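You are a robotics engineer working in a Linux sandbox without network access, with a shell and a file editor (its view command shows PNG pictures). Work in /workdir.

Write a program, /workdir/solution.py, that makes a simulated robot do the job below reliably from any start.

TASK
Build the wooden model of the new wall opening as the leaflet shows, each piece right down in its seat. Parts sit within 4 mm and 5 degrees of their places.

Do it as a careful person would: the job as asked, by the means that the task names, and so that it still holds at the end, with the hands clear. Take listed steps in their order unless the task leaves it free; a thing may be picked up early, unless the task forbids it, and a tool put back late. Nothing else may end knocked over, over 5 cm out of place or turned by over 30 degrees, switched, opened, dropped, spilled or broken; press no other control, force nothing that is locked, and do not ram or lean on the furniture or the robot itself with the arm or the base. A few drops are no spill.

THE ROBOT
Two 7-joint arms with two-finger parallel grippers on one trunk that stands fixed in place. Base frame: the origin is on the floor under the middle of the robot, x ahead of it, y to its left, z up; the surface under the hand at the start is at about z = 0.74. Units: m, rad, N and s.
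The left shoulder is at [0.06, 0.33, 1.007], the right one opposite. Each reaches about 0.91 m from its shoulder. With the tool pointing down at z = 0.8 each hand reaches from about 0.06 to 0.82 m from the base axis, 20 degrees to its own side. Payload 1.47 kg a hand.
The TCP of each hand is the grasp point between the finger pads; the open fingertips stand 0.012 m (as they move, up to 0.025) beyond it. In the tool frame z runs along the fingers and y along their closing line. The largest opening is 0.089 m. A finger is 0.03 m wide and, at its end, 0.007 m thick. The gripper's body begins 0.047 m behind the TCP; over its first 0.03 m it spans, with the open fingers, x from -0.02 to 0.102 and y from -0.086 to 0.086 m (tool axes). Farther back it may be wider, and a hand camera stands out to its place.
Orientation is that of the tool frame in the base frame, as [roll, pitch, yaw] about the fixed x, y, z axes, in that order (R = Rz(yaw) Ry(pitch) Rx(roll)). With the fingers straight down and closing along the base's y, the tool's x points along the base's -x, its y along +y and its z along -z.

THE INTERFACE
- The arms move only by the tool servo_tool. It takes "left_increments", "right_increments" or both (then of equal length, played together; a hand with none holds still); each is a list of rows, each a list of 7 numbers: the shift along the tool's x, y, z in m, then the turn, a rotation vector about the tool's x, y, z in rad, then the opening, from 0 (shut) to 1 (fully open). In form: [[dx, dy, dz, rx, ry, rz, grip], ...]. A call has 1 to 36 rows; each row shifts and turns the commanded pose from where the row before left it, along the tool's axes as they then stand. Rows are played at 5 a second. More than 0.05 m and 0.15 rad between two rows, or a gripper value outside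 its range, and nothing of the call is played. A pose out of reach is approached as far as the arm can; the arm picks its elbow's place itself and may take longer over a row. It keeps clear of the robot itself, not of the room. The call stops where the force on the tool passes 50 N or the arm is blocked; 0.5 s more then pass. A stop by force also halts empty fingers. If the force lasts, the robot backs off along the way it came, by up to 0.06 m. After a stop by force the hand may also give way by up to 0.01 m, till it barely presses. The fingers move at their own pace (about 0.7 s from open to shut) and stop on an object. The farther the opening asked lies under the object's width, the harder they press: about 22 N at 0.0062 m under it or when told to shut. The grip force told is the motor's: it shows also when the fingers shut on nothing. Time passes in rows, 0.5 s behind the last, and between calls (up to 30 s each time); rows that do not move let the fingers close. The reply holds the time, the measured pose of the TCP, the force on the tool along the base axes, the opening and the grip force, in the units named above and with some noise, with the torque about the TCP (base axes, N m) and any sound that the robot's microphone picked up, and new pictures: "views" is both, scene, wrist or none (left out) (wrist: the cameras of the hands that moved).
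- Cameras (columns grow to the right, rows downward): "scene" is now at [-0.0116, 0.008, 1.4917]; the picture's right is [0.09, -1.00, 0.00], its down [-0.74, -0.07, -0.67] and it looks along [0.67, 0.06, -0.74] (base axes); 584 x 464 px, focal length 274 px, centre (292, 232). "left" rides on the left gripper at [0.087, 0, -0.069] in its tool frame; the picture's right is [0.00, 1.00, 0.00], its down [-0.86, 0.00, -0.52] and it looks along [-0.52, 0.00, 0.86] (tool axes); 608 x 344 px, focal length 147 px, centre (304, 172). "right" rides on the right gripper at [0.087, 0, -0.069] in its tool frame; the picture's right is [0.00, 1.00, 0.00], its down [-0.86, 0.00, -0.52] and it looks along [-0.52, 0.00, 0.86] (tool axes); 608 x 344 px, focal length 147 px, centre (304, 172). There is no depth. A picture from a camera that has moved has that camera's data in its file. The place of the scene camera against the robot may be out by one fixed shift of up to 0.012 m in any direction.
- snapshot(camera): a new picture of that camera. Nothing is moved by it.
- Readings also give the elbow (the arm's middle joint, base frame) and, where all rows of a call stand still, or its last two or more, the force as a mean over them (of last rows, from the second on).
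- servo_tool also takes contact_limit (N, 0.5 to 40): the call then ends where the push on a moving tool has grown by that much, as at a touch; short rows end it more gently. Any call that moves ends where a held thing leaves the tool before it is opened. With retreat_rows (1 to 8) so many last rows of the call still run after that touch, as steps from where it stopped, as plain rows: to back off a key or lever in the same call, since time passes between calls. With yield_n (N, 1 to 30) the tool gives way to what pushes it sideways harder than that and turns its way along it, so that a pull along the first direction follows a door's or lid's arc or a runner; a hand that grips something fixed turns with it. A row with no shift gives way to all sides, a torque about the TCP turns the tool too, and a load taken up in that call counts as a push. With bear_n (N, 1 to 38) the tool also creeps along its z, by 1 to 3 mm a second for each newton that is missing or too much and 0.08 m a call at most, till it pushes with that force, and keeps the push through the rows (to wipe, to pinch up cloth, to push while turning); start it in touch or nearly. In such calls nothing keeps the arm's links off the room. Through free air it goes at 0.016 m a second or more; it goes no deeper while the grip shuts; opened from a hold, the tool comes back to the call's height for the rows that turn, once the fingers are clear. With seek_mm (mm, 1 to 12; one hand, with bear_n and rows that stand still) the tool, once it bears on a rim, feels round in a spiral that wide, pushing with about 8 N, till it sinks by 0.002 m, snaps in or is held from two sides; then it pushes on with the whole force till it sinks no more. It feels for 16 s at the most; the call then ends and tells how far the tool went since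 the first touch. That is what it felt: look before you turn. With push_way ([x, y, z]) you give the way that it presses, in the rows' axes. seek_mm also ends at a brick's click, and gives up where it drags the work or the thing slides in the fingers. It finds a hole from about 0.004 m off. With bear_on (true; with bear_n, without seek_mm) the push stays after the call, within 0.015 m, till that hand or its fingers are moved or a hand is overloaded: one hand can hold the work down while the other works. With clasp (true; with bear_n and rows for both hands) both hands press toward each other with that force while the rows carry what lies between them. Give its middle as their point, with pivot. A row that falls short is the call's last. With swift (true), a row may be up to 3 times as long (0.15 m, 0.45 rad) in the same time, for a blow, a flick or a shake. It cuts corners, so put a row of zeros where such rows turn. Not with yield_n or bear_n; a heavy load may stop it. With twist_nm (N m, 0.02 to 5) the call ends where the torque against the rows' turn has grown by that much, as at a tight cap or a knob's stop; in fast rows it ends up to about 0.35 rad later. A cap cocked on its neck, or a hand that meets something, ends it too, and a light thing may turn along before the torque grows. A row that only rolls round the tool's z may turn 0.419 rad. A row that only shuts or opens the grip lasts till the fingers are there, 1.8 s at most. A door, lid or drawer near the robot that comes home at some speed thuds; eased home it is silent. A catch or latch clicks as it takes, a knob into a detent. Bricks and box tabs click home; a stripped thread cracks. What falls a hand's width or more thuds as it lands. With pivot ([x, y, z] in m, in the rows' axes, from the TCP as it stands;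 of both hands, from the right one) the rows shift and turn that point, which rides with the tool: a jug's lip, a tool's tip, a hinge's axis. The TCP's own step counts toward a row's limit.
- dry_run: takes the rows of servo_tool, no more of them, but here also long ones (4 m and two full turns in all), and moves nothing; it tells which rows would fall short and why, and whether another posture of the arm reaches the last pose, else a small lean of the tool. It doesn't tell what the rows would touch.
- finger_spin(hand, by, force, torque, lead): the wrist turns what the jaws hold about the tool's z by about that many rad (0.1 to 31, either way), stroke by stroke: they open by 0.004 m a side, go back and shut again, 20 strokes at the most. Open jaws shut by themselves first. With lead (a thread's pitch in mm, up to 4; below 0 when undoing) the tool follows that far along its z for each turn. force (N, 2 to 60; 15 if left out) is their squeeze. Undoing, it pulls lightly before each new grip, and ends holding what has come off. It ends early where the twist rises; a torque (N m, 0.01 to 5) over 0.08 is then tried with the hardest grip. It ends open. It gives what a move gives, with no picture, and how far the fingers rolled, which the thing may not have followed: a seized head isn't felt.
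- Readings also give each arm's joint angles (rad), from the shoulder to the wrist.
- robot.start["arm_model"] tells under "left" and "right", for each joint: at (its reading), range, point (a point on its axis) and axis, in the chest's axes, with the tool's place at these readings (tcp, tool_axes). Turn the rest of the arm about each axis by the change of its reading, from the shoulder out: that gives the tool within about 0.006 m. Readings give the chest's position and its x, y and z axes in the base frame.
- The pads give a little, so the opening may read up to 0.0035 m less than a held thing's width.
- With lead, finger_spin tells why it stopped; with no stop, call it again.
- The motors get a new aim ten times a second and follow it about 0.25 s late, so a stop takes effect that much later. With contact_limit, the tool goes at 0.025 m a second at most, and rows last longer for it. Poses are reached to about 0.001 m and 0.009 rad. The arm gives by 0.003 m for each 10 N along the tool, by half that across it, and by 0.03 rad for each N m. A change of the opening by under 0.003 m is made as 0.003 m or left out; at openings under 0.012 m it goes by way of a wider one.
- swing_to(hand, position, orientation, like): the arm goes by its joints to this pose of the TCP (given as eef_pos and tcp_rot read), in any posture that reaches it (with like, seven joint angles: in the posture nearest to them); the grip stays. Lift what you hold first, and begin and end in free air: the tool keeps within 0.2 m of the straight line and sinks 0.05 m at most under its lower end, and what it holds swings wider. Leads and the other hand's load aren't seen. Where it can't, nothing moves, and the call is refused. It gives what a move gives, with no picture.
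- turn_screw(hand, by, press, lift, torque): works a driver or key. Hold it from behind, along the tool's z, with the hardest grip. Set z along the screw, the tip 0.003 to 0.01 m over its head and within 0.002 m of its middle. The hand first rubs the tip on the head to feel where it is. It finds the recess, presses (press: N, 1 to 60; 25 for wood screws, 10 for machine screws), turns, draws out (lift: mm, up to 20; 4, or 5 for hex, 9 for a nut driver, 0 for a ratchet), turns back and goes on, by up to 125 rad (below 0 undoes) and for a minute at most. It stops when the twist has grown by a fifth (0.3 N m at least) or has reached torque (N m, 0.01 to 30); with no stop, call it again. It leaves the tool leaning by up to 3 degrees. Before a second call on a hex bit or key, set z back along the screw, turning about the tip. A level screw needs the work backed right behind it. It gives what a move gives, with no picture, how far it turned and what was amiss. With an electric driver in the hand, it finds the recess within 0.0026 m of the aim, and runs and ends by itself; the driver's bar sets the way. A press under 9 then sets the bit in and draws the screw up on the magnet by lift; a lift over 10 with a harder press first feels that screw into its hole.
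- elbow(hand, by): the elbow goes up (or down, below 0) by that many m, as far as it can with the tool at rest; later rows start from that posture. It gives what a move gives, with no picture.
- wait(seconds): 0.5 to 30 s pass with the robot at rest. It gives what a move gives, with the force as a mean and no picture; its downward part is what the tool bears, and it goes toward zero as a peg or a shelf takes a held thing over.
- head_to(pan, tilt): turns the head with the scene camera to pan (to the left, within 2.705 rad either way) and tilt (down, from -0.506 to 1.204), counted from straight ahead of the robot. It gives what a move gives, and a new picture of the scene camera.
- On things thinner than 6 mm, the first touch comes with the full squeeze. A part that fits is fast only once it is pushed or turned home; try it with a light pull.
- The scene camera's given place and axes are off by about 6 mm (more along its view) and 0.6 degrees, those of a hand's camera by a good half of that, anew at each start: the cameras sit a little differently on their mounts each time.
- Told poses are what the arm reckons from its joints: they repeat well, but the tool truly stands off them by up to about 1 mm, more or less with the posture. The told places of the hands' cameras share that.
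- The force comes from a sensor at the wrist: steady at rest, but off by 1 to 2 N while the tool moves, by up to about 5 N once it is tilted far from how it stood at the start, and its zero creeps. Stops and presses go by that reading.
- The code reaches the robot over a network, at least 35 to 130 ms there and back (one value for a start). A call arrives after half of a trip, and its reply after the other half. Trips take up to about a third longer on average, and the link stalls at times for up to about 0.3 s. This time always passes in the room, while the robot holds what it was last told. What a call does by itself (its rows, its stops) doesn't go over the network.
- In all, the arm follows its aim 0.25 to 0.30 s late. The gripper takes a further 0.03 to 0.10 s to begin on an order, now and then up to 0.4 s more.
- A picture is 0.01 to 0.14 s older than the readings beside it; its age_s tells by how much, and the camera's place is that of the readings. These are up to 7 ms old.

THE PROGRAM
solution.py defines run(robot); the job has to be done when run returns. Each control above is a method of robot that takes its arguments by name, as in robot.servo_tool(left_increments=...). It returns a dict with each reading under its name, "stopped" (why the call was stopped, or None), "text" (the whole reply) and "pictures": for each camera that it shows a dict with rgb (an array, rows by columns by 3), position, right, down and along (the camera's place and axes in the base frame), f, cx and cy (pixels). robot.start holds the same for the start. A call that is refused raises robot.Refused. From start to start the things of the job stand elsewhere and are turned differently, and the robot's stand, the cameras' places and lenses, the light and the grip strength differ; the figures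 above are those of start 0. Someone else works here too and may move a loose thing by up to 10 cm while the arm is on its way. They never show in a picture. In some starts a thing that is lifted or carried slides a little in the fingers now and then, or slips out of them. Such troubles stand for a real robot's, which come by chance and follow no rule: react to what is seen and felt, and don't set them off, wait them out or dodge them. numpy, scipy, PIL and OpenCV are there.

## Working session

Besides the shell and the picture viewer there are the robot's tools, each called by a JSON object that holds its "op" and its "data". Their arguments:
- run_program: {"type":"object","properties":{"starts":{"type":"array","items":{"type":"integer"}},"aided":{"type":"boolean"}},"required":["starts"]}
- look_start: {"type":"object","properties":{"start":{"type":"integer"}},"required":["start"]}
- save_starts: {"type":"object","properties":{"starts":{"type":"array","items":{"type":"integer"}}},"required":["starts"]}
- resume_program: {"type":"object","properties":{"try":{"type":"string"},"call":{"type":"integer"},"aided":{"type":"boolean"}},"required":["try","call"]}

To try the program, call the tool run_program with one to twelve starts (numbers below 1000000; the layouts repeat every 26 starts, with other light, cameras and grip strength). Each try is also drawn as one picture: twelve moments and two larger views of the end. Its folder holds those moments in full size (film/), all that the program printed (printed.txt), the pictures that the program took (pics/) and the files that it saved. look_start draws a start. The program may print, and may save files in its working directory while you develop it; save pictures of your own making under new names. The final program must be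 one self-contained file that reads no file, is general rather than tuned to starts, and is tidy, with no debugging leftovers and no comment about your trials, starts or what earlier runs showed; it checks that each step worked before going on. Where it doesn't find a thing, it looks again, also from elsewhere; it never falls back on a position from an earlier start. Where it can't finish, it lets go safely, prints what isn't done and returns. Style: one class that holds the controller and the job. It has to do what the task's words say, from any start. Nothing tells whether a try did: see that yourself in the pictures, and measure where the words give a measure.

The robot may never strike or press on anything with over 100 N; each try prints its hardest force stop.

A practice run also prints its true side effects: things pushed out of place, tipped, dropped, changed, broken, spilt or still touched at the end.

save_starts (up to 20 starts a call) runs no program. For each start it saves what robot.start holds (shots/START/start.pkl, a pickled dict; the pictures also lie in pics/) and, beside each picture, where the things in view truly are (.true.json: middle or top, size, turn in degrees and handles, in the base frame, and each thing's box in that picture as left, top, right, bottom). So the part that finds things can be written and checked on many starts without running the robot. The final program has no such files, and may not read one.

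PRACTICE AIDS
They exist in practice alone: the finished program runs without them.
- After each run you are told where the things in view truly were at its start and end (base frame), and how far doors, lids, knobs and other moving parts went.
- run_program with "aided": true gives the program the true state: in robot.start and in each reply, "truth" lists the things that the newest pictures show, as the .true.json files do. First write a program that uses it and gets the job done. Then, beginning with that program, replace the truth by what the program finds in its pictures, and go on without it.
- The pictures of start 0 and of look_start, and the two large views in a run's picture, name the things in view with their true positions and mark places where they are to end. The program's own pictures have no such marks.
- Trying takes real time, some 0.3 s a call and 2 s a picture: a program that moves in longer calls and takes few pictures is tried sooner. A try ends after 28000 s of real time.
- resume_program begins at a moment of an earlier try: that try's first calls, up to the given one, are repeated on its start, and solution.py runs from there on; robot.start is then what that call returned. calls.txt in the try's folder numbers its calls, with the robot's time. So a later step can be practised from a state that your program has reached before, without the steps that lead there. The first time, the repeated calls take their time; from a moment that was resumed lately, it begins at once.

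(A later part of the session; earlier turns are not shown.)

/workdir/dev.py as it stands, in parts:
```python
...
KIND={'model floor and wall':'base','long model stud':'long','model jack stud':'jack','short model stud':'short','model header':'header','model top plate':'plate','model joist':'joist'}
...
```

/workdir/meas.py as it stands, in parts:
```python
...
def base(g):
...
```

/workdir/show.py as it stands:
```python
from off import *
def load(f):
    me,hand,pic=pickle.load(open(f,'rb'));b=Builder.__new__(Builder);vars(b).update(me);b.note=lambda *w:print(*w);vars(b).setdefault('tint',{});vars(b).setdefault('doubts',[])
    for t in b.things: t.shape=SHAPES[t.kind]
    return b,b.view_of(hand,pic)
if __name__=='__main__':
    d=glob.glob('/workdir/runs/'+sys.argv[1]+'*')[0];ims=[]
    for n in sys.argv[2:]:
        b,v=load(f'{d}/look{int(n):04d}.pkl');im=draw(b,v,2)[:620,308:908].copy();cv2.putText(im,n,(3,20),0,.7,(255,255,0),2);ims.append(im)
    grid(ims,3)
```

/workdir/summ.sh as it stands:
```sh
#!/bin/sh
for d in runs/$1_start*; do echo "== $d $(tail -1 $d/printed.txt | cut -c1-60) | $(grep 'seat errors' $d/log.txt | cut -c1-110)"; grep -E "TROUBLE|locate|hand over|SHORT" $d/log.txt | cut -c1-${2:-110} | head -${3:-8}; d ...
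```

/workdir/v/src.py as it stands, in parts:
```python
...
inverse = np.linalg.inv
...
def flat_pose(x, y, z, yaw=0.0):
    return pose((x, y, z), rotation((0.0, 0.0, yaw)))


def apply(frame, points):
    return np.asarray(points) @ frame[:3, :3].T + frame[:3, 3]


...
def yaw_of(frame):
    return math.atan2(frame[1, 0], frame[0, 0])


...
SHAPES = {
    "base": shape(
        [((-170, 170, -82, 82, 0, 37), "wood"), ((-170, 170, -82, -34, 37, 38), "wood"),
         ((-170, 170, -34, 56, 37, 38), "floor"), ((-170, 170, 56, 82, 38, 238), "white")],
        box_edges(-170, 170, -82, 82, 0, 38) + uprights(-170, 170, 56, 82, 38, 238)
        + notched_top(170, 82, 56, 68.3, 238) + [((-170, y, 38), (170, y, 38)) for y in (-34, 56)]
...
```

```bash
cd /workdir && cp -r src bak023; ./summ.sh 023 120 6; grep -E "refine|sits|TROUB" runs/023_start30/log.txt | awk '$1>=440' | head -8 | cut -c1-120
```

```text
== runs/023_start27 real 900 s, cpu 38, looks 67 |  345  746.3 seat errors 1/0 1/0 1/0 2/1 3/0 ? ? ? 2/0 1/0 2/0 1/0 2/0 1/0 3/0 1/0 3/0
== runs/023_start29 real 968 s, cpu 73, looks 69 |  347  759.6 seat errors 150/0 1/0 2/0 1/0 1/0 ? ? ? 1/0 1/0 1/0 1/0 1/0 1/0 1/0 1/0 0/0
== runs/023_start30 real 1291 s, cpu 119, looks 100 |  474 1079.6 seat errors 1/0 2/0 1/1 2/0 2/0 2/0 47/0 2/0 1/0 2/0 1/0 1/0 2/0 2/0 54/0 2/0 1/0
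  40  124.4 TROUBLE the joist slipped out of the left hand 
  48  136.3 locate joist 7.76 0.86 [0.543 0.083 0.75 ] [ 0. -0.  1.] [-1.355  6.16   7.758  7.762]
 410  911.5 TROUBLE the jack is not down in its seat 
 418  923.7 locate jack 0.37 0.36 [ 0.624 -0.118  0.814] [-0.046  0.008  0.999] [-0.633 -0.342  0.006  0.369]
 418  923.7 locate header 5.23 0.70 [ 0.57  -0.167  0.897] [-0.002 -0.003  1.   ] [-0.711 -0.159  3.729  5.229]
 436  972.9 locate jack 0.73 0.49 [0.175 0.202 0.679] [-0.794 -0.607  0.046] [-0.189  0.03   0.611  0.727]
== runs/023_start31 real 1065 s, cpu 48, looks 73 |  421  861.1 seat errors 2/0 1/0 2/1 1/0 3/0 2/0 50/0 98/0 1/0 1/0 1/0 1/0 1/0 1/0 1/0 1/0 1/0
== runs/023_start34 real 1087 s, cpu 51, looks 72 |  429  856.7 seat errors 2/0 2/0 3/0 2/0 3/0 46/0 3/0 3/0 2/0 2/0 2/0 55/0 2/0 2/0 3/0 2/0 2/0
== runs/023_start36 real 1108 s, cpu 51, looks 78 |  437  935.3 seat errors 1/0 1/0 1/0 1/1 2/0 ? ? ? 1/0 1/0 1/0 1/0 2/0 1/0 1/0 1/180 1/0
 372  798.9 TROUBLE the joist slipped out of the left hand 
 380  811.9 locate joist 6.41 0.84 [0.382 0.24  0.745] [-1. -0.  0.] [-3.291  6.356  6.392  6.414]
 391  846.7 hand over 1.28 [[-0.    -0.724 -0.69 ]
== runs/023_start37 real 1064 s, cpu 54, looks 86 |  427  891.8 seat errors 3/0 3/0 2/0 2/0 3/0 ? ? ? 3/0 2/0 3/0 2/0 3/0 2/0 2/0 3/0 3/0
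 377  809.9 TROUBLE the joist is not down in its seat 
 385  822.2 locate joist 4.40 0.74 [ 0.742 -0.163  0.984] [0.028 0.115 0.993] [2.935 3.135 3.483 4.397]
== runs/023_start42 real 1117 s, cpu 68, looks 78 |  415  900.5 seat errors 2/0 2/0 2/0 3/1 3/0 3/0 45/0 93/0 2/0 2/0 3/0 3/0 2/0 2/0 2/180 2/0 2/0
 322  714.4 TROUBLE the joist slipped out of the left hand 
 330  724.9 locate joist 5.10 0.82 [0.421 0.209 0.745] [ 1. -0.  0.] [-4.466  5.031  5.097  5.099]
 341  758.5 hand over 1.50 [[ 0.    -0.686 -0.728]
== runs/023_start44 real 1003 s, cpu 68, looks 71 |  370  785.7 seat errors 1/0 1/0 1/1 1/0 3/0 ? ? ? 1/0 1/0 1/0 1/0 1/0 1/0 1/0 1/0 1/0
== runs/023_start48 real 1087 s, cpu 77, looks 83 |  396  893.8 seat errors 1/0 2/0 2/0 2/1 4/0 4/0 3/0 4/0 1/0 2/0 2/0 1/0 1/0 2/0 2/0 55/0 109/0
 134  348.1 TROUBLE the header slipped out of the left hand 
 142  362.0 locate header 10.91 0.95 [0.684 0.289 0.754] [0. 0. 1.] [-6.457 10.839 10.865 10.909]
 150  383.9 TROUBLE the header slipped out of the left hand 
 158  396.1 locate header 10.91 0.94 [0.703 0.285 0.754] [0. 0. 1.] [-6.301 10.89  10.892 10.908]
 454 1023.4 sits jack [ 3.6  0.4 -0. ] [  -2.    9. -132.]
 454 1023.4 sits jack [-251.  -116.9   -0.5] [  -0.  -10. -638.]
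 454 1023.4 sits jack [-315.  -116.9   -0.5] [  -0.  -10. -638.]
 454 1023.4 TROUBLE no jack within reach 
 471 1052.6 TROUBLE no jack within reach 
 472 1056.9 TROUBLE no jack within reach 
 472 1056.9 TROUBLE no jack within reach 
 472 1056.9 TROUBLE no jack within reach 
```

```bash
cd /workdir && export OMP_NUM_THREADS=1 OPENBLAS_NUM_THREADS=1; ls runs/023_start30 | grep -v look | tr '\n' ' '; cat > t32.py <<'E'
# true seat errors (mm, in the model's own frame) from the truth in the last looks
from show import *
A=[]
for d in sorted(glob.glob('runs/'+sys.argv[1])):
    if 'is built' not in open(d+'/printed.txt').read() and '023_start30' not in d: continue
    F=sorted(glob.glob(d+'/look*.pkl'))[-4:];T={}
    for f in F:
        me=pickle.load(open(f,'rb'))[0]
        for t in me['state'].get('truth') or []: T[(t['name'],tuple(t['centre']))]=t
    b,v=load(F[-1]);B=[t for t in T.values() if 'floor' in t['name']][0]
    M=flat_pose(*B['centre'][:2],0.74,yaw_of(b.base.local));E=[]
    for s in b.seats:
        c=apply(s.local,SHAPES[s.kind].middle);L=[apply(inverse(M),t['centre'])-c for t in T.values() if KIND.get(t['name'])==s.kind]
        e=min(L,key=np.linalg.norm)*1000 if L else np.full(3,99.);E.append(e if np.linalg.norm(e)<15 else np.full(3,np.nan))
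    E=np.array(E);A.append(E);print(d[5:],'x',' '.join('%4.1f'%x for x in E[:,0]),' maxy %.1f z %.1f all %.1f'%(np.nanmax(abs(E[:,1])),np.nanmax(abs(E[:,2])),np.nanmax(np.linalg.norm(E,axis=1))))
A=np.array(A);print('mean y',np.nanmean(A[:,:,1],0).round(1));print('mean z',np.nanmean(A[:,:,2],0).round(1))
E
python t32.py '02[13]_*' 2>/dev/null
```

```text
calls.txt film film.png log.txt pics printed.txt solution.py trace.txt 021_start26 x  0.4  0.4  1.4  0.4  2.4  2.4  2.4  2.4  0.4  0.4  0.4  1.0 -0.0 -0.0  nan  nan -0.0  maxy 2.0 z 0.5 all 2.5
021_start28 x -0.5 -0.5  1.5 -0.5  2.5  2.5  2.5  2.5  0.5 -0.5 -0.5  0.0  0.0  nan  0.0  0.0  nan  maxy 1.8 z 0.5 all 2.6
021_start35 x  0.1  0.5  0.1 -1.6 -2.2 -2.0 -2.2 -2.4  0.4  0.2  0.8  0.8  0.0  0.2  nan  nan -0.1  maxy 1.0 z 0.5 all 2.4
021_start45 x  0.1  0.3  0.5  0.2  0.8  0.7  0.8  1.0  0.5  0.1  0.8  0.7  nan  0.7  0.5  1.0  nan  maxy 1.5 z 0.5 all 1.6
021_start51 x -0.2 -0.5  0.8 -0.4  1.7  1.8  1.7  1.6 -1.1 -1.5 -2.3 -1.4  nan -1.3 -1.2 -1.1 -1.1  maxy 1.2 z 0.5 all 2.4
023_start27 x  0.6  0.5  0.6 -1.5 -2.5 -2.5 -2.5 -2.5  0.6  0.5  0.5  nan  0.0  1.1  1.1  nan  1.1  maxy 2.0 z 0.5 all 2.9
023_start29 x -0.1  0.0 -1.0 -0.0 -0.6 -0.2 -0.6 -0.8 -0.7 -0.4  0.4  nan  nan -0.5 -0.2  0.2  0.4  maxy 1.2 z 0.5 all 1.3
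023_start30 x -0.1 -0.2  1.1  0.7  2.4  2.7  3.0  2.0 -0.5  0.1  0.2  0.2  0.3  0.2  nan  nan -0.3  maxy 1.1 z 0.5 all 3.1
023_start31 x -0.1 -0.3  0.9 -0.3  2.8  1.8  2.8  2.7 -0.1 -0.3 -0.2 -0.3 -0.2  nan  nan -0.1 -0.1  maxy 1.3 z 0.5 all 3.1
023_start34 x -0.4 -0.5  0.6 -0.4  1.6  1.6  1.6  1.6 -0.4 -0.5 -0.4  nan  0.1  0.1  0.1 -0.9  0.2  maxy 0.8 z 0.5 all 1.8
023_start36 x  0.4  0.3 -0.4 -0.7 -2.0 -1.7 -2.0 -2.4  0.0 -0.1 -1.0 -0.4  nan -0.6  nan -0.9 -0.4  maxy 0.9 z 0.5 all 2.4
023_start37 x -0.1 -0.2 -0.1 -0.2 -0.1 -0.1 -0.2 -0.2 -0.0 -0.3 -1.2 -0.3 -0.2 -0.2 -1.1  nan  nan  maxy 1.0 z 0.5 all 1.6
023_start42 x  1.3  0.3  1.3 -0.7 -1.7 -1.7 -1.7 -1.7  0.3  0.3  1.3  1.0  nan  nan -0.0  1.0  1.0  maxy 1.8 z 0.5 all 2.0
023_start44 x -0.2 -0.6  0.8  0.4  2.6  2.7  2.6  2.5 -0.0  0.3  0.6 -0.0  0.0  0.2  0.3  nan -0.4  maxy 1.2 z 0.5 all 2.8
023_start48 x  0.2  0.2  0.3 -0.9 -2.4 -3.0 -2.3 -2.7 -0.3 -0.3 -0.2 -0.2  0.2  0.4 -0.3  nan  nan  maxy 1.4 z 0.5 all 3.1
mean y [-0.2  0.1 -0.2 -0.1 -0.1 -0.1 -0.1  0.  -0.3  0.1 -0.4 -0.1 -0.3  0.1 -0.3 -0.5 -0.4]
mean z [-0.  -0.  -0.  -0.   0.  -0.5 -0.5 -0.5 -0.  -0.  -0.2 -0.  -0.  -0.  -0.  -0.  -0. ]
```

```bash
cd /workdir && grep -E "refine|sits|TROUB|confirm" runs/023_start30/log.txt | awk '$1==410' | cut -c1-120 | head -12; grep -E "sits jack" runs/02[13]*/log.txt | sed -e 's/.*\] \[//' -e 's/\]//' | awk '{v=$3<0?-$3:$3; if (v<200) print int(v/10)*10}' | sort -n | uniq -c | tr '\n' ';'; echo; grep -v -E "steer|route|truth (short|jack|header|long)" runs/023_start37/log.txt | awk '$1>=355 && $1<=392' | cut -c1-130
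```

```text
 410  911.5 confirm base 0.80 0.80 0.80 [ 1.236 -1.165] 0
 410  911.5 refine jack 0.39 112.00 [-0.3  0.2 -0. ] [-13.   1.  20.]
 410  911.5 refine jack 0.76 98.00 [ 0.  -0.5  0. ] [ 10. -18. -18.]
 410  911.5 sits jack [-1.2 -1.2 -0. ] [ 10. -18. -18.]
 410  911.5 refine long 0.67 110.00 [0.6 0.7 0. ] [-5.  9. -5.]
 410  911.5 sits long [ 1.6  1.1 -0. ] [-5.  9. -5.]
 410  911.5 refine long 0.64 86.00 [ 0.2 -0.2  0. ] [ -1.   3. -15.]
 410  911.5 sits long [ 0.6 -0.2 -0. ] [ -1.   3. -15.]
 410  911.5 refine header 0.67 163.79 [2.2 2.9 4.4] [9. 1. 2.]
 410  911.5 sits header [2.2 2.8 4.4] [9. 1. 2.]
 410  911.5 refine short 0.64 22.00 [1.8 0.1 0. ] [ -1.  15. -25.]
 410  911.5 refine short 0.26 10.00 [ 0.3 -0.5 -0. ] [4. 1. 1.]
     22 0;     23 10;     17 20;      4 30;      5 40;      1 130;
 356  770.1 confirm joist 0.89 0.95 0.95 [1.067 1.915] -2
 358  774.0 shut 10.00 [0.6 0.2 0.5]
 361  783.4 confirm base 0.92 0.92 0.92 [ 0.343 -0.653] -1
 361  783.4 refine plate 0.56 96.00 [-0.2  0.2 -0.1] [ 2. -0.  0.]
 364  788.4 down 6.70 [0.5 0.3 0.3] False
 365  790.7 down -2.70 [0.4 0.1 1.2] False
 369  796.9    truth plate 14  [-1.   0.6 -2.6] tilt 0 dyaw 0.2
 369  796.9 confirm base 0.89 0.90 0.89 [-0.332 -0.001] -1
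 369  796.9 refine joist 0.76 80.00 [0.2 0.5 0.8] [-7. 11.  8.]
 369  796.9 sits joist [0.3 0.6 0.8] [-7. 11.  8.]
 377  809.9 confirm base 0.91 0.91 0.91 [-0.041 -0.151] 1
 377  809.9 refine jack 0.76 124.00 [ 0.5 -0.3 -0. ] [ 13.  12. -14.]
 377  809.9 sits jack [ 1.3 -1.2 -0. ] [ 13.  12. -14.]
 377  809.9 refine jack 0.85 99.00 [-0.  0. -0.] [-11.  -1. -24.]
 377  809.9 sits jack [-0.1  0.8 -0. ] [-11.  -1. -24.]
 377  809.9 refine long 0.83 68.00 [0.4 0.  0. ] [ -1.   7. -13.]
 377  809.9 sits long [ 1.2  0.1 -0. ] [ -1.   7. -13.]
 377  809.9 refine long 0.81 68.00 [ 0.1 -0.1  0. ] [  6.   3. -18.]
 377  809.9 sits long [ 0.3 -0.7 -0. ] [  6.   3. -18.]
 377  809.9 refine header 0.79 186.43 [ 0.4 -0.2  0. ] [ 8.  0. -0.]
 377  809.9 sits header [ 0.4 -0.4  0. ] [ 8.  0. -0.]
 377  809.9 refine short 0.70 23.00 [ 0.3  0.1 -0. ] [-1.  2.  6.]
 377  809.9 refine short 0.67 10.00 [0.3 0.  0. ] [-0.  3.  5.]
 377  809.9 refine short 0.64 20.00 [ 0.3 -0.6  0. ] [  5.   4. -22.]
 377  809.9 refine long 0.81 88.00 [ 0.2 -0.1 -0. ] [ 2.  2. -1.]
 377  809.9 sits long [ 0.4 -0.3 -0. ] [ 2.  2. -1.]
 377  809.9 refine long 0.91 124.00 [ 0.3 -0.3  0. ] [  2.   0. -10.]
 377  809.9 sits long [ 0.3 -0.5 -0. ] [  2.   0. -10.]
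 377  809.9 refine plate 0.78 454.68 [-0.1  0.   0.1] [ 4. -3. -1.]
 377  809.9 sits plate [-0.8 -0.3  0. ] [ 4. -3. -3.]
 377  809.9 refine joist 0.71 282.00 [-0.2 -0.5 -0.1] [  1. -10.  -4.]
 377  809.9 sits joist [-0.3 -0.5 -0.1] [  1. -10.  -4.]
 377  809.9 refine joist 0.70 270.00 [-0.3 -0.8 -0. ] [ -1. -17.  -7.]
 377  809.9 sits joist [-0.4 -0.8 -0. ] [ -1. -17.  -7.]
 377  809.9 refine joist 0.70 259.74 [-0.4 -0.7  0. ] [  0. -11.  -8.]
 377  809.9 sits joist [-0.5 -0.7  0. ] [  0. -11.  -8.]
 377  809.9 refine joist 0.69 265.47 [-0.5 -0.4  0. ] [  9. -13.  -4.]
 377  809.9 sits joist [-0.6 -0.5  0. ] [  9. -13.  -4.]
 377  809.9 refine joist 0.45 245.00 [-1.1  1.5  3.3] [17. -2. 15.]
 377  809.9 refine joist 0.72 236.00 [ 0.  -0.7  0. ] [  2. -15.  -1.]
 377  809.9 sits joist [-0.2 -0.8  0. ] [  2. -15.  -1.]
 377  809.9 TROUBLE the joist is not down in its seat 
 379  813.3    truth plate 14  [-1.4 -0.1 -2.5] tilt 0 dyaw 0.2
 385  822.2 rod 0.4635644 [ 0.741 -0.164  0.992] [1. 0. 0.]
 385  822.2 rod 0.30050707 [ 0.759 -0.086  0.898] [-0.997  0.     0.077]
 385  822.2 rod 0.2853123 [ 0.749 -0.086  0.885] [0.894 0.    0.447]
 385  822.2 locate joist 4.40 0.74 [ 0.742 -0.163  0.984] [0.028 0.115 0.993] [2.935 3.135 3.483 4.397]
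 385  822.2 sits joist [-0.9  0.4  7.2] [115. -29.  -8.]
 385  822.2 take joist right 0.11 0.52 0.00 [0.    0.    0.032]
 387  829.9 confirm joist 0.92 0.85 0.92 [ 0.507 -0.528] 4
 389  833.8 shut 10.00 [0.5 0.2 0.4]
 392  837.7 confirm base 0.92 0.92 0.92 [-0.511 -0.492] 1
 392  837.7 refine plate 0.79 61.00 [-0.9  0.1  0. ] [-1.  0. -1.]
```

```bash
cd /workdir && ls && wc -l src/*.py && cat build.sh && cat dev.py
```

```text
bak017
bak018
bak019
bak021
bak023
build.sh
core.py
crop.py
data.py
dev.py
ed.py
exp.py
kin0.py
lib0.py
meas.py
mkresume.py
off.py
pics
rect.py
runs
sheet.py
shots
show.py
show2.py
show3.py
solution.py
src
start0
summ.sh
t1.py
t10.py
t11.py
t12.py
t13.py
t14.py
t15.py
t16.py
t17.py
t18.py
t19.py
t2.py
t20.py
t21.py
t22.py
t23.py
t24.py
t25.py
t26.py
t27.py
t28.py
t29.py
t3.py
t30.py
t31.py
t32.py
t4.py
t5.py
t6.py
t7.py
t8.py
t9.py
top.py
v
x_dry.py
x_force.py
zoom.py
   112 src/a_math.py
   338 src/b_shapes.py
   349 src/c_see.py
   224 src/d_move.py
   304 src/e_plan.py
   495 src/f_job.py
  1822 total
#!/bin/sh
cd /workdir
if [ "$1" = final ]; then cat src/*.py | python strip.py > solution.py; else cat src/*.py dev.py $1 > solution.py; fi
python -c "import ast;ast.parse(open('/workdir/solution.py').read())"


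# ---------------- development only ----------------
import pickle,time,sys,traceback,os
np.set_printoptions(precision=3,suppress=True,linewidth=200)
KIND={'model floor and wall':'base','long model stud':'long','model jack stud':'jack','short model stud':'short','model header':'header','model top plate':'plate','model joist':'joist'}
SEEN={};TIME_ALLOWED=2200.0
class Dev(Builder):
    n=0;shots=0
    def note(self,*w):
        LOG.write('%4d %6.1f '%(self.n,self.state['time_s'])+' '.join(('%.2f'%x if isinstance(x,float) else str(x)) for x in w)+'\n');LOG.flush()
    def call(self,control,**a):
        self.n+=1;r=Builder.call(self,control,**a)
        if r['stopped']: self.note('STOP',r['stopped'].split('; the commanded')[0][:150].replace('the force on the tool changed by as much as was asked','touch'))
        extra={k:x for k,x in r.items() if not any(w in k for w in('eef','tcp_rot','force','torque','opening','joint','elbow','chest','head','time_s','stopped','text','pictures','truth'))}
        if extra: self.note('EXTRA',str(extra)[:300])
        for h in HANDS:
            if h+'_increments' in a and control!='dry_run': TRACE.write('%d %.1f %s rows%d %s q%s el%s F%s w%.1f g%.0f\n'%(self.n,r['time_s'],h[0],len(a[h+'_increments']),r[h+'_eef_pos'],r[h+'_joint angles'],r[h+'_elbow'],r[h+'_wrist_force'],r[h+'_opening']*1000,r[h+'_finger_force']));TRACE.flush()
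        return r
    def move(self,hand,*targets,**o):
        r=Builder.move(self,hand,*targets,**o)
        if r=='the arm fell short': self.note('SHORT',[t[:3,3].round(3).tolist() for t in targets[-5:]],self.tool(hand)[:3,3],self.state['text'][:400].replace('\n',' '))
        return r
    def look(self,hand):
        v=Builder.look(self,hand);self.shots+=1
        me={k:x for k,x in vars(self).items() if k not in('robot','views','recent')};me['state']={k:x for k,x in self.state.items() if k not in('pictures','text')}
        pic=self.state['pictures'][hand]
        pickle.dump((me,hand,dict(pic)),open('look%04d.pkl'%self.n,'wb'))
        for t in self.state.get('truth') or []:
            k=KIND.get(t['name']);c=np.array(t['centre'])
            L=[(np.linalg.norm(apply(self.frame(u),u.shape.middle)-c),u.number,u) for u in self.of_kind(k)]
            if L:
                d,_,u=min(L)
                if (d>.0028 or u.parent in HANDS) and (d,t['tilt'])!=SEEN.get(u.number) and not SEEN.update({u.number:(d,t['tilt'])}): self.note('   truth',k,u.number,'held' if u.parent in HANDS else '',((c-apply(self.frame(u),u.shape.middle))*1000).round(1),'tilt',t['tilt'],'dyaw %.1f'%((t['yaw']-math.degrees(yaw_of(self.frame(u)))+90)%180-90))
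        return v
    def survey(self):
        Builder.survey(self);E=[]
        for t in self.state.get('truth') or []:
            L=[np.array(t['centre'])[:2]-self.frame(u)[:2,3] for u in self.of_kind(KIND.get(t['name']))]
            if L: E.append(min(L,key=np.linalg.norm))
        if E: self.note('calibration',np.mean(E,0)*1000,np.std(E,0)*1000)
    def verdict(self):
        T=[]
        for tilt in (0.85,):
            for t in self.call('head_to',pan=0.0,tilt=tilt).get('truth') or []: T.append(t)
        B=[t for t in T if 'floor' in t['name']]
        if not B: return
        M=self.frame(self.base);out=[]
        for s in self.seats:
            c=apply(M@s.local,SHAPES[s.kind].middle)
            L=[(np.linalg.norm(t['centre']-c),i) for i,t in enumerate(T) if KIND.get(t['name'])==s.kind]
            out.append('%.0f/%d'%(min(L)[0]*1000,T[min(L)[1]]['tilt']) if L else '?')
        self.note('seat errors',*out)
def run(robot):
    global LOG,TRACE
    TRACE=open('trace.txt','w');LOG=open('log.txt','w');b=Dev(robot);t0=time.time()
    try: b.build()
    except Exception as e:
        LOG.write(traceback.format_exc());print('EXC',repr(e),traceback.format_exc().splitlines()[-3].strip()[:80])
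    try: b.verdict()
    except Exception as e: print(repr(e))
    print('real %.0f s, cpu %.0f, looks %d'%(time.time()-t0,time.process_time(),b.shots))
```

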